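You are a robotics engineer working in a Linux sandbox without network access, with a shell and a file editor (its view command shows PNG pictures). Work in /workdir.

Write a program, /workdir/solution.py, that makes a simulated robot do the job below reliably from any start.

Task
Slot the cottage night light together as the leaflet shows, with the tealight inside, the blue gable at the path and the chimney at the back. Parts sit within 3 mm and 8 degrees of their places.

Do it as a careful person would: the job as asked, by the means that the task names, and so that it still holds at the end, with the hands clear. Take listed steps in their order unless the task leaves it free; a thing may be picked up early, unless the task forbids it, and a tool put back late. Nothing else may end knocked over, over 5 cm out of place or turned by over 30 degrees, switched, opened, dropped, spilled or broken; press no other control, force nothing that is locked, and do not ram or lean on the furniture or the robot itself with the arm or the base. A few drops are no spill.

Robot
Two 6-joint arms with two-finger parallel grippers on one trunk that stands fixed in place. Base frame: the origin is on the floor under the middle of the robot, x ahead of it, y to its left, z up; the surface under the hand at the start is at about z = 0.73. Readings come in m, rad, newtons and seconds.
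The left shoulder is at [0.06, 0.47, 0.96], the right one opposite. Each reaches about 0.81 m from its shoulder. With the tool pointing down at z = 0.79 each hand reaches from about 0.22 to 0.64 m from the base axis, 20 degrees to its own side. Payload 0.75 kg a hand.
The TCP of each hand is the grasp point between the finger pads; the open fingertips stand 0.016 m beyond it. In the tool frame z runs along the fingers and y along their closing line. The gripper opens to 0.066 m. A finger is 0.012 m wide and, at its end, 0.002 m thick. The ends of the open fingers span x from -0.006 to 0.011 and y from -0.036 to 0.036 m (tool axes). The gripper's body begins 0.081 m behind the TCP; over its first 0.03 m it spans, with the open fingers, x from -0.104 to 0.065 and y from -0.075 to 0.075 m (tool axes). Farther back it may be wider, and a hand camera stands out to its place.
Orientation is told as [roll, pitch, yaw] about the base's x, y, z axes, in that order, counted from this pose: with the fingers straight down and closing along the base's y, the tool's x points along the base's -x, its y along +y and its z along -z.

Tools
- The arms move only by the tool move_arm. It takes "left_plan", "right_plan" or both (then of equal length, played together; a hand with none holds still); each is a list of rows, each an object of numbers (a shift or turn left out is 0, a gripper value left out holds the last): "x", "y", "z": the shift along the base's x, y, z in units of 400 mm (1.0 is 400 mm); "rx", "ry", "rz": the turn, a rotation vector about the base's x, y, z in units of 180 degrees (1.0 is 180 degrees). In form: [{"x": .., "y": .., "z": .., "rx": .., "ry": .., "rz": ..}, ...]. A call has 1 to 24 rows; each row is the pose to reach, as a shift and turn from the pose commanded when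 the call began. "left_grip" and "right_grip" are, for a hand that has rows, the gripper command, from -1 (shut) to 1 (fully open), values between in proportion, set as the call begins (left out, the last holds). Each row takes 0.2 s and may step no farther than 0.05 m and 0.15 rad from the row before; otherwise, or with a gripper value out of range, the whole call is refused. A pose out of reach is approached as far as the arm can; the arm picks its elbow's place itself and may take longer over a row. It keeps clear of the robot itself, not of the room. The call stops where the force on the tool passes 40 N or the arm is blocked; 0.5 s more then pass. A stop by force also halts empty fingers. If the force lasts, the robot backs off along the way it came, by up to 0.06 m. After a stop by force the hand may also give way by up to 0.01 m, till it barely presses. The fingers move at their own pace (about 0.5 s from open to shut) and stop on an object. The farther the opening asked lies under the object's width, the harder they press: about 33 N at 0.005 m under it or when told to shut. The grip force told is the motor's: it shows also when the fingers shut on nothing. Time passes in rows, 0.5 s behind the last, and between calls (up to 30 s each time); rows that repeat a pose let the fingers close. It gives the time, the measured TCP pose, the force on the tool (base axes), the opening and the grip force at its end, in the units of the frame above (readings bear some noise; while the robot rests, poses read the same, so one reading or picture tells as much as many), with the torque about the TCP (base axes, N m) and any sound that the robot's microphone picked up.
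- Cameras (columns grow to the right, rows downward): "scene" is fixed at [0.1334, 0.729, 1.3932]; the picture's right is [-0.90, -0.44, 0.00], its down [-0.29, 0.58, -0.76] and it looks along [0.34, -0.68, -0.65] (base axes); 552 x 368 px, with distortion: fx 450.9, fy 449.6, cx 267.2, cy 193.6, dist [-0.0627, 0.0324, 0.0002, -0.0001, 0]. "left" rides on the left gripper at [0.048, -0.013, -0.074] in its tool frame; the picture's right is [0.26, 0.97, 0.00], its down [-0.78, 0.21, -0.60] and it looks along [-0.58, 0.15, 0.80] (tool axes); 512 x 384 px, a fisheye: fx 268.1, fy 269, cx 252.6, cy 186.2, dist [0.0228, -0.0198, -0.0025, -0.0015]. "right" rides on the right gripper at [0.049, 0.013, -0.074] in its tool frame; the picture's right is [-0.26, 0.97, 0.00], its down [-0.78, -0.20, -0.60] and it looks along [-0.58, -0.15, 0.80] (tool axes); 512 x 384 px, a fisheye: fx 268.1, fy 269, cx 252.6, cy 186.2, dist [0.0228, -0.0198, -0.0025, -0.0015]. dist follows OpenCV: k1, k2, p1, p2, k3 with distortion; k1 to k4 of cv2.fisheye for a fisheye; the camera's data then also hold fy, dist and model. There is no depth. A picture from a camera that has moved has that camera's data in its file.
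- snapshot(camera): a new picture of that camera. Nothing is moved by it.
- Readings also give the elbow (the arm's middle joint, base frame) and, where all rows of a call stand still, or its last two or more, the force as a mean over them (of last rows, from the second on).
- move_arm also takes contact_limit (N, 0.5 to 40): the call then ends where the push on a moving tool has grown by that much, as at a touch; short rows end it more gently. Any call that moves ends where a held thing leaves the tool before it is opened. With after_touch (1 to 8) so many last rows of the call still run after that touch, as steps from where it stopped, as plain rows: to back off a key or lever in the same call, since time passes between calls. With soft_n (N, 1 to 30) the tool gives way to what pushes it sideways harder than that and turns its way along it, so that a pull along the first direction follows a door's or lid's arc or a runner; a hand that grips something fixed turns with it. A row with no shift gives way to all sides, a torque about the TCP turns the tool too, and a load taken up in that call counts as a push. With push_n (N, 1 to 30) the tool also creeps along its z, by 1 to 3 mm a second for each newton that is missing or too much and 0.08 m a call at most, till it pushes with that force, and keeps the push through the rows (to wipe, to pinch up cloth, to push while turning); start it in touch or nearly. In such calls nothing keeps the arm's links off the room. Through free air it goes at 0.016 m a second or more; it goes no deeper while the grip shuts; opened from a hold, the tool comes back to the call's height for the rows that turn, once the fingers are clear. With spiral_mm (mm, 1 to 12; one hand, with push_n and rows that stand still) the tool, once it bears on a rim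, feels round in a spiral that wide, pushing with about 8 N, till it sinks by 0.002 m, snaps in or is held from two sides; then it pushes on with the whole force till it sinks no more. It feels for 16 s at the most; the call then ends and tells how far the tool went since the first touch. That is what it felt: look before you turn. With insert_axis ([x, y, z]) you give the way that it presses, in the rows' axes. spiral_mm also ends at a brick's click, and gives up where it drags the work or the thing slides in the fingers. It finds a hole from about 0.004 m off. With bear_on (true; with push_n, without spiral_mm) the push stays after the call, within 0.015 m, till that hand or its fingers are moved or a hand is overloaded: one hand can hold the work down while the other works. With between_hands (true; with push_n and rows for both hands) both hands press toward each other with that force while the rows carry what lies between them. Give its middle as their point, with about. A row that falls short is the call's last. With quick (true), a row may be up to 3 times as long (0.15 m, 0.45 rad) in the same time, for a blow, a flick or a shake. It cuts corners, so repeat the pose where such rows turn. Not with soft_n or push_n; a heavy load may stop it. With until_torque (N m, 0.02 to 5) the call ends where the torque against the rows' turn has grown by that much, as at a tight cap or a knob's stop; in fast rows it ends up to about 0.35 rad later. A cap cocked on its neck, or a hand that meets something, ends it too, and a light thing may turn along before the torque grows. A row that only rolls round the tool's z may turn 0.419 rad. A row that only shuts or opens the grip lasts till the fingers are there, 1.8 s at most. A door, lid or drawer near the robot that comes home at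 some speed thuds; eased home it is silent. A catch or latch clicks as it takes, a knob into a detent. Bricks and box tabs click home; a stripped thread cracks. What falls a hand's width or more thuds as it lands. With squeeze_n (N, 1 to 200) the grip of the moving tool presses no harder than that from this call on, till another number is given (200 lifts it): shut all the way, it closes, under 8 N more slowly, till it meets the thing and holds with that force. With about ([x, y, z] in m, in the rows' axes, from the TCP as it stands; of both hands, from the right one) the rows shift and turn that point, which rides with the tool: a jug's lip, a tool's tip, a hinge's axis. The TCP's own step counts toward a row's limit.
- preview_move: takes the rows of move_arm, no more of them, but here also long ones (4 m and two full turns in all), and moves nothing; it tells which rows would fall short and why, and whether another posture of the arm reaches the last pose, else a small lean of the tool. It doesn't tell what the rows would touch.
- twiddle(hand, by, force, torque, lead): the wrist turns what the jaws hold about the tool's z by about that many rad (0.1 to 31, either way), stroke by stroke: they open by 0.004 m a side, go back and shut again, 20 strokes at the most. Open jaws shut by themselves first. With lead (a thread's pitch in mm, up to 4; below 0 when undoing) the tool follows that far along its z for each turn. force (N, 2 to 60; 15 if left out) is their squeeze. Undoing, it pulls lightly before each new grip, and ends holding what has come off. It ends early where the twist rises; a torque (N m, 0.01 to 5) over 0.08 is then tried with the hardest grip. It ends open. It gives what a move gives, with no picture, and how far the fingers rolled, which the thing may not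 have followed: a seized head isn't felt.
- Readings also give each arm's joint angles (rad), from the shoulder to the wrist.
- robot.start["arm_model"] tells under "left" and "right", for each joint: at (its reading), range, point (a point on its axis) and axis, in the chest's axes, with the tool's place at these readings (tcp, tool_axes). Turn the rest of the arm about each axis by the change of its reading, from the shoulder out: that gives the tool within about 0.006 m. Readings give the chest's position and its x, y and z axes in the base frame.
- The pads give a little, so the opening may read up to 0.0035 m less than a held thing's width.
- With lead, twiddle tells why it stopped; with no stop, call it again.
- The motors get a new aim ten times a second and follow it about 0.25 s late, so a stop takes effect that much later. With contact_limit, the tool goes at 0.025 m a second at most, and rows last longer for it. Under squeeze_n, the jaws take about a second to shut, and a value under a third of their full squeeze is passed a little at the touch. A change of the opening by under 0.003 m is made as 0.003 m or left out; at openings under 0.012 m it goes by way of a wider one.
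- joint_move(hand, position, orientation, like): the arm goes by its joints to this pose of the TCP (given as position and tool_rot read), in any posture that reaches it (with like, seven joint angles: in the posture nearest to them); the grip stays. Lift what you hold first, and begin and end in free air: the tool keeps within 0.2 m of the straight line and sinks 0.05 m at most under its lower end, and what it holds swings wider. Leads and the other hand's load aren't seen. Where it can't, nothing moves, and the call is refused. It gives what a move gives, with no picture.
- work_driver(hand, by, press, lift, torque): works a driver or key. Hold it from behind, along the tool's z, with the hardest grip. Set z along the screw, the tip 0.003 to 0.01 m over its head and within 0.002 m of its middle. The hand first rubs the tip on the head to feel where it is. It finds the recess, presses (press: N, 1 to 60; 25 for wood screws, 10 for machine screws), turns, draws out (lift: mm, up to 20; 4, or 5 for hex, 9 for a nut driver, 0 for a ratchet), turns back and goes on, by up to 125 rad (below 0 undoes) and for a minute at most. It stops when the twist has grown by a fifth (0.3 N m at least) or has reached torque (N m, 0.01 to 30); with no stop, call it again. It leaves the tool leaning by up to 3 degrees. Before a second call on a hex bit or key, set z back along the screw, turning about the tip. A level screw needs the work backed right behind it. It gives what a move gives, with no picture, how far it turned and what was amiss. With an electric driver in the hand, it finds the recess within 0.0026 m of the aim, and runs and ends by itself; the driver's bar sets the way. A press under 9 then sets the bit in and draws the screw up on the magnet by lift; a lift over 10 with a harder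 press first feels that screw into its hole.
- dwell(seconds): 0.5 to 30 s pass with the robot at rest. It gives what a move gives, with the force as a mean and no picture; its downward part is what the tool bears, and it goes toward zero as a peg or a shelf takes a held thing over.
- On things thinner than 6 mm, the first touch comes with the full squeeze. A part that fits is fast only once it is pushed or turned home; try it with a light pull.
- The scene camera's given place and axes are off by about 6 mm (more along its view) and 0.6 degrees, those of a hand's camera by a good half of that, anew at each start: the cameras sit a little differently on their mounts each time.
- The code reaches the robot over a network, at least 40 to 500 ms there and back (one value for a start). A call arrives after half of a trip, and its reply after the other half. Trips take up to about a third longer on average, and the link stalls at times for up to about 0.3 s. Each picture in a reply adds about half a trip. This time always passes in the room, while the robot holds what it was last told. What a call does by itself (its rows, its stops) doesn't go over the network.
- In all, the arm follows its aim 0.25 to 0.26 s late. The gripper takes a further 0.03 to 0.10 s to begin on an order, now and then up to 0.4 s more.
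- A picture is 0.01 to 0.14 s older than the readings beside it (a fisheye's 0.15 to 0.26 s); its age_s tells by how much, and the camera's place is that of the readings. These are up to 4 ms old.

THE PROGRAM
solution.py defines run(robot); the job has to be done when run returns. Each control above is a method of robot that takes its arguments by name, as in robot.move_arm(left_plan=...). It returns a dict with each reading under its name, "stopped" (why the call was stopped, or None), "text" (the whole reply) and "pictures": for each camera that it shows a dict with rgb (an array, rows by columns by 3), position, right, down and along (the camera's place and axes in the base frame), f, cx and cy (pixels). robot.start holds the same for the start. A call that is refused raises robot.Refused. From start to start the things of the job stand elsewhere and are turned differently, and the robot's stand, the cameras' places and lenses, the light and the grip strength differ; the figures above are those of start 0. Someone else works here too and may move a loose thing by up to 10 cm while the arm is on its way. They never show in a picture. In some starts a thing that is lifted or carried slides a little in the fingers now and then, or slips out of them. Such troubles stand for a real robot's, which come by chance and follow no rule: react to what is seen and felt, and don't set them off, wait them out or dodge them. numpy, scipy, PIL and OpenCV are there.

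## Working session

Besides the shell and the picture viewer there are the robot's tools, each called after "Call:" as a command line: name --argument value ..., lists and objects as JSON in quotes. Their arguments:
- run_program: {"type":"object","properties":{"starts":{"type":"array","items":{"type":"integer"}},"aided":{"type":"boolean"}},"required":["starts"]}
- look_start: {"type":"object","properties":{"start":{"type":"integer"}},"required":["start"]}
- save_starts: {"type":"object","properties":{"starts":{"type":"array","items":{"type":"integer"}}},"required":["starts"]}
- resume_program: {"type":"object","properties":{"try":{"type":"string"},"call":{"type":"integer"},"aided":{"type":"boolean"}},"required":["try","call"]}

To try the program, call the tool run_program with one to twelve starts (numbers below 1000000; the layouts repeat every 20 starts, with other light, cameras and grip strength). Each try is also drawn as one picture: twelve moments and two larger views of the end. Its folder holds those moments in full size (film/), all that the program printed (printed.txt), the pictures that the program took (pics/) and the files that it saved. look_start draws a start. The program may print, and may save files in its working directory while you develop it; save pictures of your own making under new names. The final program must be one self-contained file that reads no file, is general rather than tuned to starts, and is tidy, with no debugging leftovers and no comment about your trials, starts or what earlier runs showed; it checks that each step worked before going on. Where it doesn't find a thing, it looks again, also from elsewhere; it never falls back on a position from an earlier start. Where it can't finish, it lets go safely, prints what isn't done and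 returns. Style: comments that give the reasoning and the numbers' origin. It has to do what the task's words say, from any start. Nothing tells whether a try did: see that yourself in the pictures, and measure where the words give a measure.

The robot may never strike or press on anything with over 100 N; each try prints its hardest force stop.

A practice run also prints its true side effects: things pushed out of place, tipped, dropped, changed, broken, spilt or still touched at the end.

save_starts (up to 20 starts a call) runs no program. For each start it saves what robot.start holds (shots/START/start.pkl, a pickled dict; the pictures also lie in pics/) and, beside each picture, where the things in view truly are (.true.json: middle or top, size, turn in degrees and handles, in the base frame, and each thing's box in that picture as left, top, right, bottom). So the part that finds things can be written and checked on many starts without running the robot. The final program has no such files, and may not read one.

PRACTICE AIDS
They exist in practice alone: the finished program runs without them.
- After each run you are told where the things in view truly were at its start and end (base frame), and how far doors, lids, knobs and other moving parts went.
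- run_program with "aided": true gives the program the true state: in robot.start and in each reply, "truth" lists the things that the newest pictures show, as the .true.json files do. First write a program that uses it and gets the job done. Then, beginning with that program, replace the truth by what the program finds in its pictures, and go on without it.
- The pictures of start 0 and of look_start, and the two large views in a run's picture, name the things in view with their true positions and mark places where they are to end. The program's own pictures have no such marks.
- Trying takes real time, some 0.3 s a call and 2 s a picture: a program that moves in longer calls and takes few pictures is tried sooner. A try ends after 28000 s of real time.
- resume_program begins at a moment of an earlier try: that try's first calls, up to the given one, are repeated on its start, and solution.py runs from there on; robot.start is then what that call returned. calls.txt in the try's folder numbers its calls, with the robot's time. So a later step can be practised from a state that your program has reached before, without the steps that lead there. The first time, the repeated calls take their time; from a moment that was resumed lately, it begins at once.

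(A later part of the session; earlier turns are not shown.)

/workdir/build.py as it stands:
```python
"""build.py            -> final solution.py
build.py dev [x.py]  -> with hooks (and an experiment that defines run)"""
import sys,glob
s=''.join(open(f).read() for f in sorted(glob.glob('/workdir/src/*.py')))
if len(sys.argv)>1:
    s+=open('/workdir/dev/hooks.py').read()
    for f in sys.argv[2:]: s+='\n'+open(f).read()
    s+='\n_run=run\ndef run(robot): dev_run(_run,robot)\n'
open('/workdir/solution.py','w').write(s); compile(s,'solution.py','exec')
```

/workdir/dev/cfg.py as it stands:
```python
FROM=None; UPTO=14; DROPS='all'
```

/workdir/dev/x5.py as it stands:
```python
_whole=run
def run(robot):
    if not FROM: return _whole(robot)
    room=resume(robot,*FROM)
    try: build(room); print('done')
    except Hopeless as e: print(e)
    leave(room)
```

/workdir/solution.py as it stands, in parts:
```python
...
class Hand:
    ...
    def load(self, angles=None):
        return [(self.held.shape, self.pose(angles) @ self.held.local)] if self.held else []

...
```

Call:
run_program --starts '[28,41,43,45,47]' --aided true

```text
start 28: the program crashed; ended at 4 s after 3 calls; force stops 0; side effects: none; picture: runs/026_start28/film.png
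truly, at the start (base frame, m): cottage base middle [0.527, 0.037, 0.738], turned -97.0 degrees; door gable middle [0.555, 0.37, 0.783], turned -89.0 degrees; side wall panel middle [0.488, 0.368, 0.76], turned -89.0 degrees; tabbed tree half middle [0.425, 0.367, 0.769], turned -89.0 degrees; picket fence middle [0.363, 0.365, 0.753], turned -89.0 degrees; window gable middle [0.558, 0.25, 0.783], turned -89.0 degrees; side wall panel middle [0.491, 0.248, 0.76], turned -89.0 degrees; tabbed tree half middle [0.428, 0.247, 0.769], turned -89.0 degrees; picket fence middle [0.366, 0.245, 0.753], turned -89.0 degrees; pointed tree half middle [0.479, -0.372, 0.769], turned -87.0 degrees; pointed tree half middle [0.544, -0.368, 0.769], turned -87.0 degrees; battery tealight middle [0.376, -0.104, 0.75], turned 101.0 degrees; cottage roof middle [0.512, -0.21, 0.778], turned 134.0 degrees; chimney pot middle [0.357, -0.153, 0.739], turned -176.0 degrees; snowman figure middle [0.748, -0.386, 0.755], turned 20.0 degrees; roof board middle [0.445, -0.299, 0.736], turned -87.0 degrees
truly, at the end (base frame, m): cottage base middle [0.527, 0.037, 0.738], turned -97.0 degrees; door gable middle [0.555, 0.37, 0.783], turned -89.0 degrees; side wall panel middle [0.488, 0.368, 0.76], turned -89.0 degrees; tabbed tree half middle [0.425, 0.367, 0.769], turned -89.0 degrees; picket fence middle [0.363, 0.365, 0.753], turned -89.0 degrees; window gable middle [0.558, 0.25, 0.783], turned -89.0 degrees; side wall panel middle [0.491, 0.248, 0.76], turned -89.0 degrees; tabbed tree half middle [0.428, 0.247, 0.769], turned -89.0 degrees; picket fence middle [0.366, 0.245, 0.753], turned -89.0 degrees; pointed tree half middle [0.479, -0.372, 0.769], turned -87.0 degrees;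 pointed tree half middle [0.544, -0.368, 0.769], turned -87.0 degrees; battery tealight middle [0.376, -0.104, 0.75], turned 101.0 degrees; cottage roof middle [0.512, -0.21, 0.778], turned 134.0 degrees; chimney pot middle [0.357, -0.153, 0.739], turned -176.0 degrees; snowman figure middle [0.748, -0.386, 0.755], turned 20.0 degrees; roof board middle [0.445, -0.299, 0.736], turned -87.0 degrees
~~~~~^^^^^^^
  File "solution.py", line 2459, in run
    wake_up(room)
    ~~~~~~~^^^^^^
  File "solution.py", line 2248, in wake_up
    max((Fit(pictures, hand.fingers, seed) for seed in range(16)), key=Fit.merit).accept()
    ~~~~~~~~~~~~~~~~~~~~~~~~~~~~~~~~~~~~~~~~~~~~~~~~~~~~~~~~~~~~~~~~~~~~~~~~~~~~~~~~~~~~^^
  File "solution.py", line 2502, in accept
    def accept(s): show(s,'ok'); _accept(s)
                   ~~~~^^^^^^^^
  File "solution.py", line 2499, in show
    log('fit%03d'%COUNT[0],tag,' '.join('%s %.2f(%d)'%(b.name[:6],fit.support(b),fit.count(b)[1]) for b in fit.wanted if b.name!='finger'),'chi %.1f'%(fit.x@fit.x))
    ~~~^^^^^^^^^^^^^^^^^^^^^^^^^^^^^^^^^^^^^^^^^^^^^^^^^^^^^^^^^^^^^^^^^^^^^^^^^^^^^^^^^^^^^^^^^^^^^^^^^^^^^^^^^^^^^^^^^^^^^^^^^^^^^^^^^^^^^^^^^^^^^^^^^^^^^^^^^^^^^
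  File "solution.py", line 2471, in log
    def log(*a): print('[%d]'%len(CALLS),*a,file=LOGF,flush=True)
                 ~~~~~^^^^^^^^^^^^^^^^^^^^^^^^^^^^^^^^^^^^^^^^^^^
TypeError: print() got an unexpected keyword argument 'file'

During handling of the above exception, another exception occurred:

Traceback (most recent call last):
  File "solution.py", line 2530, in dev_run
    except Exception: log(traceback.format_exc()); print(traceback.format_exc()[-600:])
                      ~~~^^^^^^^^^^^^^^^^^^^^^^^^
  File "solution.py", line 2471, in log
    def log(*a): print('[%d]'%len(CALLS),*a,file=LOGF,flush=True)
                 ~~~~~^^^^^^^^^^^^^^^^^^^^^^^^^^^^^^^^^^^^^^^^^^^
TypeError: print() got an unexpected keyword argument 'file'

During handling of the above exception, another exception occurred:

Traceback (most recent call last):
  File "solution.py", line 2657, in run
    def run(robot): dev_run(_run,robot)
                    ~~~~~~~^^^^^^^^^^^^
  File "solution.py", line 2531, in dev_run
    finally: log('cpu',time.process_time(),'wall',time.time()-t); pickle.dump(dict(start=r.start,calls=CALLS,moves=MOVES,states=STATES),open('rec.pkl','wb'))
             ~~~^^^^^^^^^^^^^^^^^^^^^^^^^^^^^^^^^^^^^^^^^^^^^^^^
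  File "solution.py", line 2471, in log
    def log(*a): print('[%d]'%len(CALLS),*a,file=LOGF,flush=True)
                 ~~~~~^^^^^^^^^^^^^^^^^^^^^^^^^^^^^^^^^^^^^^^^^^^
TypeError: print() got an unexpected keyword argument 'file'

start 41: the program crashed; ended at 4 s after 3 calls; force stops 0; side effects: none; picture: runs/026_start41/film.png
truly, at the start (base frame, m): cottage base middle [0.491, 0.024, 0.738], turned -91.0 degrees; door gable middle [0.554, 0.367, 0.783], turned -90.0 degrees; side wall panel middle [0.487, 0.368, 0.76], turned -90.0 degrees; tabbed tree half middle [0.424, 0.368, 0.769], turned -90.0 degrees; picket fence middle [0.362, 0.368, 0.753], turned -90.0 degrees; window gable middle [0.554, 0.247, 0.783], turned -90.0 degrees; side wall panel middle [0.487, 0.248, 0.76], turned -90.0 degrees; tabbed tree half middle [0.423, 0.248, 0.769], turned -90.0 degrees; picket fence middle [0.362, 0.248, 0.753], turned -90.0 degrees; pointed tree half middle [0.474, -0.351, 0.769], turned -89.0 degrees; pointed tree half middle [0.539, -0.35, 0.769], turned -89.0 degrees; battery tealight middle [0.403, -0.161, 0.762], turned -107.0 degrees; cottage roof middle [0.516, -0.187, 0.772], turned 84.0 degrees; chimney pot middle [0.321, -0.267, 0.755], turned 133.0 degrees; snowman figure middle [0.459, -0.501, 0.755], turned 132.0 degrees; roof board middle [0.443, -0.277, 0.736], turned -89.0 degrees
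truly, at the end (base frame, m): cottage base middle [0.491, 0.024, 0.738], turned -91.0 degrees; door gable middle [0.554, 0.367, 0.783], turned -90.0 degrees; side wall panel middle [0.487, 0.368, 0.76], turned -90.0 degrees; tabbed tree half middle [0.424, 0.368, 0.769], turned -90.0 degrees; picket fence middle [0.362, 0.368, 0.753], turned -90.0 degrees; window gable middle [0.554, 0.247, 0.783], turned -90.0 degrees; side wall panel middle [0.487, 0.248, 0.76], turned -90.0 degrees; tabbed tree half middle [0.423, 0.248, 0.769], turned -90.0 degrees; picket fence middle [0.362, 0.248, 0.753], turned -90.0 degrees; pointed tree half middle [0.474, -0.351, 0.769], turned -89.0 degrees; pointed tree half middle [0.539, -0.35, 0.769], turned -89.0 degrees; battery tealight middle [0.403, -0.161, 0.762], turned -107.0 degrees; cottage roof middle [0.516, -0.187, 0.772], turned 84.0 degrees; chimney pot middle [0.321, -0.267, 0.755], turned 133.0 degrees; snowman figure middle [0.459, -0.501, 0.755], turned 132.0 degrees; wall board middle [0.457, 0.308, 0.736], turned -90.0 degrees
~~~~~^^^^^^^
  File "solution.py", line 2459, in run
    wake_up(room)
    ~~~~~~~^^^^^^
  File "solution.py", line 2248, in wake_up
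    max((Fit(pictures, hand.fingers, seed) for seed in range(16)), key=Fit.merit).accept()
    ~~~~~~~~~~~~~~~~~~~~~~~~~~~~~~~~~~~~~~~~~~~~~~~~~~~~~~~~~~~~~~~~~~~~~~~~~~~~~~~~~~~~^^
  File "solution.py", line 2502, in accept
    def accept(s): show(s,'ok'); _accept(s)
                   ~~~~^^^^^^^^
  File "solution.py", line 2499, in show
    log('fit%03d'%COUNT[0],tag,' '.join('%s %.2f(%d)'%(b.name[:6],fit.support(b),fit.count(b)[1]) for b in fit.wanted if b.name!='finger'),'chi %.1f'%(fit.x@fit.x))
    ~~~^^^^^^^^^^^^^^^^^^^^^^^^^^^^^^^^^^^^^^^^^^^^^^^^^^^^^^^^^^^^^^^^^^^^^^^^^^^^^^^^^^^^^^^^^^^^^^^^^^^^^^^^^^^^^^^^^^^^^^^^^^^^^^^^^^^^^^^^^^^^^^^^^^^^^^^^^^^^^
  File "solution.py", line 2471, in log
    def log(*a): print('[%d]'%len(CALLS),*a,file=LOGF,flush=True)
                 ~~~~~^^^^^^^^^^^^^^^^^^^^^^^^^^^^^^^^^^^^^^^^^^^
TypeError: print() got an unexpected keyword argument 'file'

During handling of the above exception, another exception occurred:

Traceback (most recent call last):
  File "solution.py", line 2530, in dev_run
    except Exception: log(traceback.format_exc()); print(traceback.format_exc()[-600:])
                      ~~~^^^^^^^^^^^^^^^^^^^^^^^^
  File "solution.py", line 2471, in log
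    def log(*a): print('[%d]'%len(CALLS),*a,file=LOGF,flush=True)
                 ~~~~~^^^^^^^^^^^^^^^^^^^^^^^^^^^^^^^^^^^^^^^^^^^
TypeError: print() got an unexpected keyword argument 'file'

During handling of the above exception, another exception occurred:

Traceback (most recent call last):
  File "solution.py", line 2657, in run
    def run(robot): dev_run(_run,robot)
                    ~~~~~~~^^^^^^^^^^^^
  File "solution.py", line 2531, in dev_run
    finally: log('cpu',time.process_time(),'wall',time.time()-t); pickle.dump(dict(start=r.start,calls=CALLS,moves=MOVES,states=STATES),open('rec.pkl','wb'))
             ~~~^^^^^^^^^^^^^^^^^^^^^^^^^^^^^^^^^^^^^^^^^^^^^^^^
  File "solution.py", line 2471, in log
    def log(*a): print('[%d]'%len(CALLS),*a,file=LOGF,flush=True)
                 ~~~~~^^^^^^^^^^^^^^^^^^^^^^^^^^^^^^^^^^^^^^^^^^^
TypeError: print() got an unexpected keyword argument 'file'

start 43: the program crashed; ended at 4 s after 3 calls; force stops 0; side effects: none; picture: runs/026_start43/film.png
truly, at the start (base frame, m): cottage base middle [0.481, -0.007, 0.738], turned -91.0 degrees; door gable middle [0.482, 0.316, 0.783], turned -92.0 degrees; side wall panel middle [0.415, 0.319, 0.76], turned -92.0 degrees; tabbed tree half middle [0.351, 0.321, 0.769], turned -92.0 degrees; picket fence middle [0.29, 0.324, 0.753], turned -92.0 degrees; window gable middle [0.477, 0.196, 0.783], turned -92.0 degrees; side wall panel middle [0.41, 0.199, 0.76], turned -92.0 degrees; tabbed tree half middle [0.346, 0.201, 0.769], turned -92.0 degrees; picket fence middle [0.285, 0.204, 0.753], turned -92.0 degrees; pointed tree half middle [0.405, -0.405, 0.769], turned -94.0 degrees; pointed tree half middle [0.47, -0.409, 0.769], turned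 -94.0 degrees; battery tealight middle [0.32, -0.281, 0.762], turned -21.0 degrees; cottage roof middle [0.427, -0.264, 0.778], turned 12.0 degrees; chimney pot middle [0.309, -0.486, 0.743], turned 54.0 degrees; snowman figure middle [0.399, -0.476, 0.755], turned 84.0 degrees; roof board middle [0.38, -0.328, 0.736], turned -94.0 degrees
truly, at the end (base frame, m): cottage base middle [0.481, -0.007, 0.738], turned -91.0 degrees; door gable middle [0.482, 0.316, 0.783], turned -92.0 degrees; side wall panel middle [0.415, 0.319, 0.76], turned -92.0 degrees; tabbed tree half middle [0.351, 0.321, 0.769], turned -92.0 degrees; picket fence middle [0.29, 0.324, 0.753], turned -92.0 degrees; window gable middle [0.477, 0.196, 0.783], turned -92.0 degrees; side wall panel middle [0.41, 0.199, 0.76], turned -92.0 degrees; tabbed tree half middle [0.346, 0.201, 0.769], turned -92.0 degrees; picket fence middle [0.285, 0.204, 0.753], turned -92.0 degrees; pointed tree half middle [0.405, -0.405, 0.769], turned -94.0 degrees; pointed tree half middle [0.47, -0.409, 0.769], turned -94.0 degrees; battery tealight middle [0.32, -0.281, 0.762], turned -21.0 degrees; cottage roof middle [0.427, -0.264, 0.778], turned 12.0 degrees; chimney pot middle [0.309, -0.486, 0.743], turned 54.0 degrees; snowman figure middle [0.399, -0.476, 0.755], turned 84.0 degrees; wall board middle [0.382, 0.26, 0.736], turned -92.0 degrees
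~~~~~^^^^^^^
  File "solution.py", line 2459, in run
    wake_up(room)
    ~~~~~~~^^^^^^
  File "solution.py", line 2248, in wake_up
    max((Fit(pictures, hand.fingers, seed) for seed in range(16)), key=Fit.merit).accept()
    ~~~~~~~~~~~~~~~~~~~~~~~~~~~~~~~~~~~~~~~~~~~~~~~~~~~~~~~~~~~~~~~~~~~~~~~~~~~~~~~~~~~~^^
  File "solution.py", line 2502, in accept
    def accept(s): show(s,'ok'); _accept(s)
                   ~~~~^^^^^^^^
  File "solution.py", line 2499, in show
    log('fit%03d'%COUNT[0],tag,' '.join('%s %.2f(%d)'%(b.name[:6],fit.support(b),fit.count(b)[1]) for b in fit.wanted if b.name!='finger'),'chi %.1f'%(fit.x@fit.x))
    ~~~^^^^^^^^^^^^^^^^^^^^^^^^^^^^^^^^^^^^^^^^^^^^^^^^^^^^^^^^^^^^^^^^^^^^^^^^^^^^^^^^^^^^^^^^^^^^^^^^^^^^^^^^^^^^^^^^^^^^^^^^^^^^^^^^^^^^^^^^^^^^^^^^^^^^^^^^^^^^^
  File "solution.py", line 2471, in log
    def log(*a): print('[%d]'%len(CALLS),*a,file=LOGF,flush=True)
                 ~~~~~^^^^^^^^^^^^^^^^^^^^^^^^^^^^^^^^^^^^^^^^^^^
TypeError: print() got an unexpected keyword argument 'file'

During handling of the above exception, another exception occurred:

Traceback (most recent call last):
  File "solution.py", line 2530, in dev_run
    except Exception: log(traceback.format_exc()); print(traceback.format_exc()[-600:])
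                      ~~~^^^^^^^^^^^^^^^^^^^^^^^^
  File "solution.py", line 2471, in log
    def log(*a): print('[%d]'%len(CALLS),*a,file=LOGF,flush=True)
                 ~~~~~^^^^^^^^^^^^^^^^^^^^^^^^^^^^^^^^^^^^^^^^^^^
TypeError: print() got an unexpected keyword argument 'file'

During handling of the above exception, another exception occurred:

Traceback (most recent call last):
  File "solution.py", line 2657, in run
    def run(robot): dev_run(_run,robot)
                    ~~~~~~~^^^^^^^^^^^^
  File "solution.py", line 2531, in dev_run
    finally: log('cpu',time.process_time(),'wall',time.time()-t); pickle.dump(dict(start=r.start,calls=CALLS,moves=MOVES,states=STATES),open('rec.pkl','wb'))
             ~~~^^^^^^^^^^^^^^^^^^^^^^^^^^^^^^^^^^^^^^^^^^^^^^^^
  File "solution.py", line 2471, in log
    def log(*a): print('[%d]'%len(CALLS),*a,file=LOGF,flush=True)
                 ~~~~~^^^^^^^^^^^^^^^^^^^^^^^^^^^^^^^^^^^^^^^^^^^
TypeError: print() got an unexpected keyword argument 'file'

start 45: the program crashed; ended at 4 s after 3 calls; force stops 0; side effects: none; picture: runs/026_start45/film.png
truly, at the start (base frame, m): cottage base middle [0.423, 0.029, 0.738], turned -90.0 degrees; door gable middle [0.473, 0.378, 0.783], turned -88.0 degrees; side wall panel middle [0.407, 0.375, 0.76], turned -88.0 degrees; tabbed tree half middle [0.343, 0.372, 0.769], turned -88.0 degrees; picket fence middle [0.282, 0.37, 0.753], turned -88.0 degrees; window gable middle [0.478, 0.258, 0.783], turned -88.0 degrees; side wall panel middle [0.412, 0.255, 0.76], turned -88.0 degrees; tabbed tree half middle [0.348, 0.252, 0.769], turned -88.0 degrees; picket fence middle [0.287, 0.25, 0.753], turned -88.0 degrees; pointed tree half middle [0.399,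 -0.349, 0.769], turned -88.0 degrees; pointed tree half middle [0.464, -0.347, 0.769], turned -88.0 degrees; battery tealight middle [0.293, -0.209, 0.762], turned -88.0 degrees; cottage roof middle [0.44, -0.185, 0.778], turned -2.0 degrees; chimney pot middle [0.416, -0.278, 0.755], turned -140.0 degrees; snowman figure middle [0.482, -0.462, 0.755], turned -128.0 degrees; wall board middle [0.379, 0.314, 0.736], turned -88.0 degrees
truly, at the end (base frame, m): cottage base middle [0.423, 0.029, 0.738], turned -90.0 degrees; door gable middle [0.473, 0.378, 0.783], turned -88.0 degrees; side wall panel middle [0.407, 0.375, 0.76], turned -88.0 degrees; tabbed tree half middle [0.343, 0.372, 0.769], turned -88.0 degrees; picket fence middle [0.282, 0.37, 0.753], turned -88.0 degrees; window gable middle [0.478, 0.258, 0.783], turned -88.0 degrees; side wall panel middle [0.412, 0.255, 0.76], turned -88.0 degrees; tabbed tree half middle [0.348, 0.252, 0.769], turned -88.0 degrees; picket fence middle [0.287, 0.25, 0.753], turned -88.0 degrees; pointed tree half middle [0.399, -0.349, 0.769], turned -88.0 degrees; pointed tree half middle [0.464, -0.347, 0.769], turned -88.0 degrees; battery tealight middle [0.293, -0.209, 0.762], turned -88.0 degrees; cottage roof middle [0.44, -0.185, 0.778], turned -2.0 degrees; chimney pot middle [0.416, -0.278, 0.755], turned -140.0 degrees; snowman figure middle [0.482, -0.462, 0.755], turned -128.0 degrees; wall board middle [0.379, 0.314, 0.736], turned -88.0 degrees
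~~~~~^^^^^^^
  File "solution.py", line 2459, in run
    wake_up(room)
    ~~~~~~~^^^^^^
  File "solution.py", line 2248, in wake_up
    max((Fit(pictures, hand.fingers, seed) for seed in range(16)), key=Fit.merit).accept()
    ~~~~~~~~~~~~~~~~~~~~~~~~~~~~~~~~~~~~~~~~~~~~~~~~~~~~~~~~~~~~~~~~~~~~~~~~~~~~~~~~~~~~^^
  File "solution.py", line 2502, in accept
    def accept(s): show(s,'ok'); _accept(s)
                   ~~~~^^^^^^^^
  File "solution.py", line 2499, in show
    log('fit%03d'%COUNT[0],tag,' '.join('%s %.2f(%d)'%(b.name[:6],fit.support(b),fit.count(b)[1]) for b in fit.wanted if b.name!='finger'),'chi %.1f'%(fit.x@fit.x))
    ~~~^^^^^^^^^^^^^^^^^^^^^^^^^^^^^^^^^^^^^^^^^^^^^^^^^^^^^^^^^^^^^^^^^^^^^^^^^^^^^^^^^^^^^^^^^^^^^^^^^^^^^^^^^^^^^^^^^^^^^^^^^^^^^^^^^^^^^^^^^^^^^^^^^^^^^^^^^^^^^
  File "solution.py", line 2471, in log
    def log(*a): print('[%d]'%len(CALLS),*a,file=LOGF,flush=True)
                 ~~~~~^^^^^^^^^^^^^^^^^^^^^^^^^^^^^^^^^^^^^^^^^^^
TypeError: print() got an unexpected keyword argument 'file'

During handling of the above exception, another exception occurred:

Traceback (most recent call last):
  File "solution.py", line 2530, in dev_run
    except Exception: log(traceback.format_exc()); print(traceback.format_exc()[-600:])
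                      ~~~^^^^^^^^^^^^^^^^^^^^^^^^
  File "solution.py", line 2471, in log
    def log(*a): print('[%d]'%len(CALLS),*a,file=LOGF,flush=True)
                 ~~~~~^^^^^^^^^^^^^^^^^^^^^^^^^^^^^^^^^^^^^^^^^^^
TypeError: print() got an unexpected keyword argument 'file'

During handling of the above exception, another exception occurred:

Traceback (most recent call last):
  File "solution.py", line 2657, in run
    def run(robot): dev_run(_run,robot)
                    ~~~~~~~^^^^^^^^^^^^
  File "solution.py", line 2531, in dev_run
    finally: log('cpu',time.process_time(),'wall',time.time()-t); pickle.dump(dict(start=r.start,calls=CALLS,moves=MOVES,states=STATES),open('rec.pkl','wb'))
             ~~~^^^^^^^^^^^^^^^^^^^^^^^^^^^^^^^^^^^^^^^^^^^^^^^^
  File "solution.py", line 2471, in log
    def log(*a): print('[%d]'%len(CALLS),*a,file=LOGF,flush=True)
                 ~~~~~^^^^^^^^^^^^^^^^^^^^^^^^^^^^^^^^^^^^^^^^^^^
TypeError: print() got an unexpected keyword argument 'file'

start 47: the program crashed; ended at 3 s after 3 calls; force stops 0; side effects: none; picture: runs/026_start47/film.png
truly, at the start (base frame, m): cottage base middle [0.418, 0.105, 0.738], turned -90.0 degrees; door gable middle [0.52, 0.464, 0.783], turned -90.0 degrees; side wall panel middle [0.453, 0.464, 0.76], turned -90.0 degrees; tabbed tree half middle [0.389, 0.464, 0.769], turned -90.0 degrees; picket fence middle [0.328, 0.464, 0.753], turned -90.0 degrees; window gable middle [0.52, 0.344, 0.783], turned -90.0 degrees; side wall panel middle [0.453, 0.344, 0.76], turned -90.0 degrees; tabbed tree half middle [0.389, 0.344, 0.769], turned -90.0 degrees; picket fence middle [0.328, 0.344, 0.753], turned -90.0 degrees; pointed tree half middle [0.433,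 -0.282, 0.769], turned -94.0 degrees; pointed tree half middle [0.498, -0.287, 0.769], turned -94.0 degrees; battery tealight middle [0.352, -0.154, 0.762], turned -116.0 degrees; cottage roof middle [0.471, -0.164, 0.778], turned -94.0 degrees; chimney pot middle [0.364, -0.227, 0.755], turned -42.0 degrees; snowman figure middle [0.53, -0.048, 0.755], turned -165.0 degrees; roof board middle [0.408, -0.205, 0.736], turned -94.0 degrees
truly, at the end (base frame, m): cottage base middle [0.418, 0.105, 0.738], turned -90.0 degrees; door gable middle [0.52, 0.464, 0.783], turned -90.0 degrees; side wall panel middle [0.453, 0.464, 0.76], turned -90.0 degrees; tabbed tree half middle [0.389, 0.464, 0.769], turned -90.0 degrees; picket fence middle [0.328, 0.464, 0.753], turned -90.0 degrees; window gable middle [0.52, 0.344, 0.783], turned -90.0 degrees; side wall panel middle [0.453, 0.344, 0.76], turned -90.0 degrees; tabbed tree half middle [0.389, 0.344, 0.769], turned -90.0 degrees; picket fence middle [0.328, 0.344, 0.753], turned -90.0 degrees; pointed tree half middle [0.433, -0.282, 0.769], turned -94.0 degrees; pointed tree half middle [0.498, -0.287, 0.769], turned -94.0 degrees; battery tealight middle [0.352, -0.154, 0.762], turned -116.0 degrees; cottage roof middle [0.471, -0.164, 0.778], turned -94.0 degrees; chimney pot middle [0.364, -0.227, 0.755], turned -42.0 degrees; snowman figure middle [0.53, -0.048, 0.755], turned -165.0 degrees; wall board middle [0.423, 0.404, 0.736], turned -90.0 degrees
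~~~~~^^^^^^^
  File "solution.py", line 2459, in run
    wake_up(room)
    ~~~~~~~^^^^^^
  File "solution.py", line 2248, in wake_up
    max((Fit(pictures, hand.fingers, seed) for seed in range(16)), key=Fit.merit).accept()
    ~~~~~~~~~~~~~~~~~~~~~~~~~~~~~~~~~~~~~~~~~~~~~~~~~~~~~~~~~~~~~~~~~~~~~~~~~~~~~~~~~~~~^^
  File "solution.py", line 2502, in accept
    def accept(s): show(s,'ok'); _accept(s)
                   ~~~~^^^^^^^^
  File "solution.py", line 2499, in show
    log('fit%03d'%COUNT[0],tag,' '.join('%s %.2f(%d)'%(b.name[:6],fit.support(b),fit.count(b)[1]) for b in fit.wanted if b.name!='finger'),'chi %.1f'%(fit.x@fit.x))
    ~~~^^^^^^^^^^^^^^^^^^^^^^^^^^^^^^^^^^^^^^^^^^^^^^^^^^^^^^^^^^^^^^^^^^^^^^^^^^^^^^^^^^^^^^^^^^^^^^^^^^^^^^^^^^^^^^^^^^^^^^^^^^^^^^^^^^^^^^^^^^^^^^^^^^^^^^^^^^^^^
  File "solution.py", line 2471, in log
    def log(*a): print('[%d]'%len(CALLS),*a,file=LOGF,flush=True)
                 ~~~~~^^^^^^^^^^^^^^^^^^^^^^^^^^^^^^^^^^^^^^^^^^^
TypeError: print() got an unexpected keyword argument 'file'

During handling of the above exception, another exception occurred:

Traceback (most recent call last):
  File "solution.py", line 2530, in dev_run
    except Exception: log(traceback.format_exc()); print(traceback.format_exc()[-600:])
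                      ~~~^^^^^^^^^^^^^^^^^^^^^^^^
  File "solution.py", line 2471, in log
    def log(*a): print('[%d]'%len(CALLS),*a,file=LOGF,flush=True)
                 ~~~~~^^^^^^^^^^^^^^^^^^^^^^^^^^^^^^^^^^^^^^^^^^^
TypeError: print() got an unexpected keyword argument 'file'

During handling of the above exception, another exception occurred:

Traceback (most recent call last):
  File "solution.py", line 2657, in run
    def run(robot): dev_run(_run,robot)
                    ~~~~~~~^^^^^^^^^^^^
  File "solution.py", line 2531, in dev_run
    finally: log('cpu',time.process_time(),'wall',time.time()-t); pickle.dump(dict(start=r.start,calls=CALLS,moves=MOVES,states=STATES),open('rec.pkl','wb'))
             ~~~^^^^^^^^^^^^^^^^^^^^^^^^^^^^^^^^^^^^^^^^^^^^^^^^
  File "solution.py", line 2471, in log
    def log(*a): print('[%d]'%len(CALLS),*a,file=LOGF,flush=True)
                 ~~~~~^^^^^^^^^^^^^^^^^^^^^^^^^^^^^^^^^^^^^^^^^^^
TypeError: print() got an unexpected keyword argument 'file'
```

```bash
cd /workdir; sed -i "s/^def log(\*a): print('\[%d\]'%len(CALLS),\*a,file=LOGF,flush=True)/def log(*a): LOGF.write(' '.join(['[%d]'%len(CALLS),*map(str,a)])+'\\\\n'); LOGF.flush()/" dev/hooks.py; grep -n '^def log' dev/hooks.py; rm -rf runs/026_*; cat > dev/smoke.py <<'E'
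"""runs solution.py for some calls against recorded replies of the same kind (catches plain bugs only)"""
import pickle,runpy,os,cv2,sys
R=pickle.load(open('/workdir/runs/024_start28/rec.pkl','rb')); os.makedirs('/tmp/smoke',exist_ok=True); os.chdir('/tmp/smoke')
class Robot:
    start=R['start']; n=0
    class Refused(Exception): pass
    def __getattr__(s,name):
        def call(**kw):
            s.n+=1
            if s.n>12: raise SystemExit('smoke ok')
            o=dict(next(c[2] for c in R['calls'] if c[0]==name and c[1].get('camera')==kw.get('camera')))
            if o.get('pictures'): o['pictures']={k:{**v,'rgb':cv2.imdecode(v['rgb'],1)} for k,v in o['pictures'].items()}
            return o
        return call
runpy.run_path('/workdir/solution.py')['run'](Robot())
E
python build.py dev dev/cfg.py dev/x5.py dev/x8.py; export OMP_NUM_THREADS=1 OPENBLAS_NUM_THREADS=1; python dev/smoke.py 2>&1 | tail -3; tail -4 /tmp/smoke/log.txt | cut -c1-100
```

```text
7:def log(*a): LOGF.write(' '.join(['[%d]'%len(CALLS),*map(str,a)])+'\n'); LOGF.flush()
smoke ok
[10] PRINT the right arm fell short of its goal
[12] FAILED tealight the right arm fell short of its goal
[12] PRINT the right arm fell short of its goal
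[12] cpu 5.207477899 wall 4.90623140335083
```

Call:
run_program --starts '[28,41,43,45]' --aided true

```text
start 28: the program ran to its end; ended at 5270 s after 2187 calls; force stops 0; side effects: cottage fence2 on the floor; cottage snowman on the floor; picture: runs/027_start28/film.png
truly, at the start (base frame, m): cottage base middle [0.527, 0.037, 0.738], turned -97.0 degrees; door gable middle [0.555, 0.37, 0.783], turned -89.0 degrees; side wall panel middle [0.488, 0.368, 0.76], turned -89.0 degrees; tabbed tree half middle [0.425, 0.367, 0.769], turned -89.0 degrees; picket fence middle [0.363, 0.365, 0.753], turned -89.0 degrees; window gable middle [0.558, 0.25, 0.783], turned -89.0 degrees; side wall panel middle [0.491, 0.248, 0.76], turned -89.0 degrees; tabbed tree half middle [0.428, 0.247, 0.769], turned -89.0 degrees; picket fence middle [0.366, 0.245, 0.753], turned -89.0 degrees; pointed tree half middle [0.479, -0.372, 0.769], turned -87.0 degrees; pointed tree half middle [0.544, -0.368, 0.769], turned -87.0 degrees; battery tealight middle [0.376, -0.104, 0.75], turned 101.0 degrees; cottage roof middle [0.512, -0.21, 0.778], turned 134.0 degrees; chimney pot middle [0.357, -0.153, 0.739], turned -176.0 degrees; snowman figure middle [0.748, -0.386, 0.755], turned 20.0 degrees; roof board middle [0.445, -0.299, 0.736], turned -87.0 degrees
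truly, at the end (base frame, m): cottage base middle [0.352, 0.048, 0.738], turned -2.0 degrees; door gable middle [0.351, 0.037, 0.785], turned 178.0 degrees; side wall panel middle [0.317, 0.071, 0.772], turned -92.0 degrees; tabbed tree half middle [0.456, 0.356, 0.744], turned -70.0 degrees; picket fence middle [0.425, 0.043, 0.748], turned 124.0 degrees; window gable middle [0.354, 0.102, 0.785], turned -2.0 degrees; side wall panel middle [0.388, 0.068, 0.772], turned 88.0 degrees; tabbed tree half middle [0.534, 0.143, 0.747], turned 42.0 degrees; pointed tree half middle [0.48, -0.372, 0.769], turned -87.0 degrees; pointed tree half middle [0.544, -0.368, 0.769], turned -87.0 degrees; cottage roof middle [0.352, 0.07, 0.826], turned -2.0 degrees; chimney pot middle [0.354, 0.102, 0.865], turned 131.0 degrees; roof board middle [0.445, -0.299, 0.736], turned -87.0 degrees; wall board middle [0.46, 0.308, 0.736], turned -89.0 degrees; green test lead middle [0.569, -0.54, 0.733]; green lead plug middle [0.669, -0.502, 0.737], turned -90.0 degrees

start 41: the program ran to its end; ended at 3119 s after 1384 calls; force stops 0; side effects: none; picture: runs/027_start41/film.png
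truly, at the start (base frame, m): cottage base middle [0.491, 0.024, 0.738], turned -91.0 degrees; door gable middle [0.554, 0.367, 0.783], turned -90.0 degrees; side wall panel middle [0.487, 0.368, 0.76], turned -90.0 degrees; tabbed tree half middle [0.424, 0.368, 0.769], turned -90.0 degrees; picket fence middle [0.362, 0.368, 0.753], turned -90.0 degrees; window gable middle [0.554, 0.247, 0.783], turned -90.0 degrees; side wall panel middle [0.487, 0.248, 0.76], turned -90.0 degrees; tabbed tree half middle [0.423, 0.248, 0.769], turned -90.0 degrees; picket fence middle [0.362, 0.248, 0.753], turned -90.0 degrees; pointed tree half middle [0.474, -0.351, 0.769], turned -89.0 degrees; pointed tree half middle [0.539, -0.35, 0.769], turned -89.0 degrees; battery tealight middle [0.403, -0.161, 0.762], turned -107.0 degrees; cottage roof middle [0.516, -0.187, 0.772], turned 84.0 degrees; chimney pot middle [0.321, -0.267, 0.755], turned 133.0 degrees; snowman figure middle [0.459, -0.501, 0.755], turned 132.0 degrees; roof board middle [0.443, -0.277, 0.736], turned -89.0 degrees
truly, at the end (base frame, m): cottage base middle [0.332, 0.035, 0.737], turned 5.0 degrees; door gable middle [0.553, 0.033, 0.732], turned 150.0 degrees; side wall panel middle [0.487, 0.368, 0.76], turned -90.0 degrees; tabbed tree half middle [0.249, 0.049, 0.775], turned -173.0 degrees; picket fence middle [0.399, 0.238, 0.746], turned 75.0 degrees; window gable middle [0.383, 0.162, 0.746], turned -15.0 degrees; side wall panel middle [0.487, 0.248, 0.76], turned -90.0 degrees; tabbed tree half middle [0.458, 0.157, 0.742], turned -34.0 degrees; picket fence middle [0.272, -0.036, 0.754], turned 5.0 degrees; pointed tree half middle [0.474, -0.351, 0.769], turned -89.0 degrees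; pointed tree half middle [0.539, -0.35, 0.769], turned -89.0 degrees; battery tealight middle [0.331, 0.056, 0.755], turned 119.0 degrees; cottage roof middle [0.516, -0.187, 0.772], turned 84.0 degrees; chimney pot middle [0.344, -0.204, 0.755], turned 133.0 degrees; snowman figure middle [0.259, -0.002, 0.76], turned -165.0 degrees; wall board middle [0.457, 0.308, 0.736], turned -90.0 degrees

start 43: the program ran to its end; ended at 2950 s after 1311 calls; force stops 0; side effects: none; picture: runs/027_start43/film.png
truly, at the start (base frame, m): cottage base middle [0.481, -0.007, 0.738], turned -91.0 degrees; door gable middle [0.482, 0.316, 0.783], turned -92.0 degrees; side wall panel middle [0.415, 0.319, 0.76], turned -92.0 degrees; tabbed tree half middle [0.351, 0.321, 0.769], turned -92.0 degrees; picket fence middle [0.29, 0.324, 0.753], turned -92.0 degrees; window gable middle [0.477, 0.196, 0.783], turned -92.0 degrees; side wall panel middle [0.41, 0.199, 0.76], turned -92.0 degrees; tabbed tree half middle [0.346, 0.201, 0.769], turned -92.0 degrees; picket fence middle [0.285, 0.204, 0.753], turned -92.0 degrees; pointed tree half middle [0.405, -0.405, 0.769], turned -94.0 degrees; pointed tree half middle [0.47, -0.409, 0.769], turned -94.0 degrees; battery tealight middle [0.32, -0.281, 0.762], turned -21.0 degrees; cottage roof middle [0.427, -0.264, 0.778], turned 12.0 degrees; chimney pot middle [0.309, -0.486, 0.743], turned 54.0 degrees; snowman figure middle [0.399, -0.476, 0.755], turned 84.0 degrees; roof board middle [0.38, -0.328, 0.736], turned -94.0 degrees
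truly, at the end (base frame, m): cottage base middle [0.34, 0.045, 0.738], turned 0.0 degrees; door gable middle [0.564, 0.07, 0.732], turned -6.0 degrees; side wall panel middle [0.415, 0.318, 0.76], turned -92.0 degrees; tabbed tree half middle [0.304, 0.247, 0.744], turned -85.0 degrees; picket fence middle [0.404, -0.021, 0.755], turned 179.0 degrees; window gable middle [0.341, 0.099, 0.785], turned 0.0 degrees; side wall panel middle [0.41, 0.199, 0.76], turned -92.0 degrees; tabbed tree half middle [0.387, 0.078, 0.755], turned 90.0 degrees; picket fence middle [0.275, -0.02, 0.755], turned 180.0 degrees; pointed tree half middle [0.405, -0.405, 0.769], turned -94.0 degrees; pointed tree half middle [0.47, -0.409, 0.769], turned -94.0 degrees; battery tealight middle [0.341, 0.066, 0.756], turned 112.0 degrees; cottage roof middle [0.427, -0.264, 0.778], turned 12.0 degrees; chimney pot middle [0.309, -0.486, 0.743], turned 54.0 degrees; snowman figure middle [0.265, 0.016, 0.762], turned 84.0 degrees; roof board middle [0.38, -0.328, 0.736], turned -94.0 degrees

start 45: the program ran to its end; ended at 4802 s after 1990 calls; force stops 0; side effects: none; picture: runs/027_start45/film.png
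truly, at the start (base frame, m): cottage base middle [0.423, 0.029, 0.738], turned -90.0 degrees; door gable middle [0.473, 0.378, 0.783], turned -88.0 degrees; side wall panel middle [0.407, 0.375, 0.76], turned -88.0 degrees; tabbed tree half middle [0.343, 0.372, 0.769], turned -88.0 degrees; picket fence middle [0.282, 0.37, 0.753], turned -88.0 degrees; window gable middle [0.478, 0.258, 0.783], turned -88.0 degrees; side wall panel middle [0.412, 0.255, 0.76], turned -88.0 degrees; tabbed tree half middle [0.348, 0.252, 0.769], turned -88.0 degrees; picket fence middle [0.287, 0.25, 0.753], turned -88.0 degrees; pointed tree half middle [0.399, -0.349, 0.769], turned -88.0 degrees; pointed tree half middle [0.464, -0.347, 0.769], turned -88.0 degrees; battery tealight middle [0.293, -0.209, 0.762], turned -88.0 degrees; cottage roof middle [0.44, -0.185, 0.778], turned -2.0 degrees; chimney pot middle [0.416, -0.278, 0.755], turned -140.0 degrees; snowman figure middle [0.482, -0.462, 0.755], turned -128.0 degrees; wall board middle [0.379, 0.314, 0.736], turned -88.0 degrees
truly, at the end (base frame, m): cottage base middle [0.336, 0.055, 0.738], turned 0.0 degrees; door gable middle [0.336, 0.045, 0.785], turned 0.0 degrees; side wall panel middle [0.3, 0.077, 0.772], turned 90.0 degrees; tabbed tree half middle [0.312, 0.204, 0.744], turned -18.0 degrees; picket fence middle [0.271, -0.01, 0.755], turned 0.0 degrees; window gable middle [0.336, 0.109, 0.785], turned 0.0 degrees; side wall panel middle [0.436, 0.104, 0.748], turned -83.0 degrees; tabbed tree half middle [0.371, 0.099, 0.763], turned 117.0 degrees; picket fence middle [0.316, 0.078, 0.76], turned 90.0 degrees; pointed tree half middle [0.399, -0.349, 0.769], turned -88.0 degrees; pointed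 tree half middle [0.464, -0.347, 0.769], turned -88.0 degrees; battery tealight middle [0.336, 0.076, 0.756], turned -172.0 degrees; cottage roof middle [0.44, -0.185, 0.778], turned -2.0 degrees; chimney pot middle [0.416, -0.278, 0.755], turned -140.0 degrees; snowman figure middle [0.262, 0.025, 0.762], turned -107.0 degrees; wall board middle [0.379, 0.314, 0.736], turned -88.0 degrees
```

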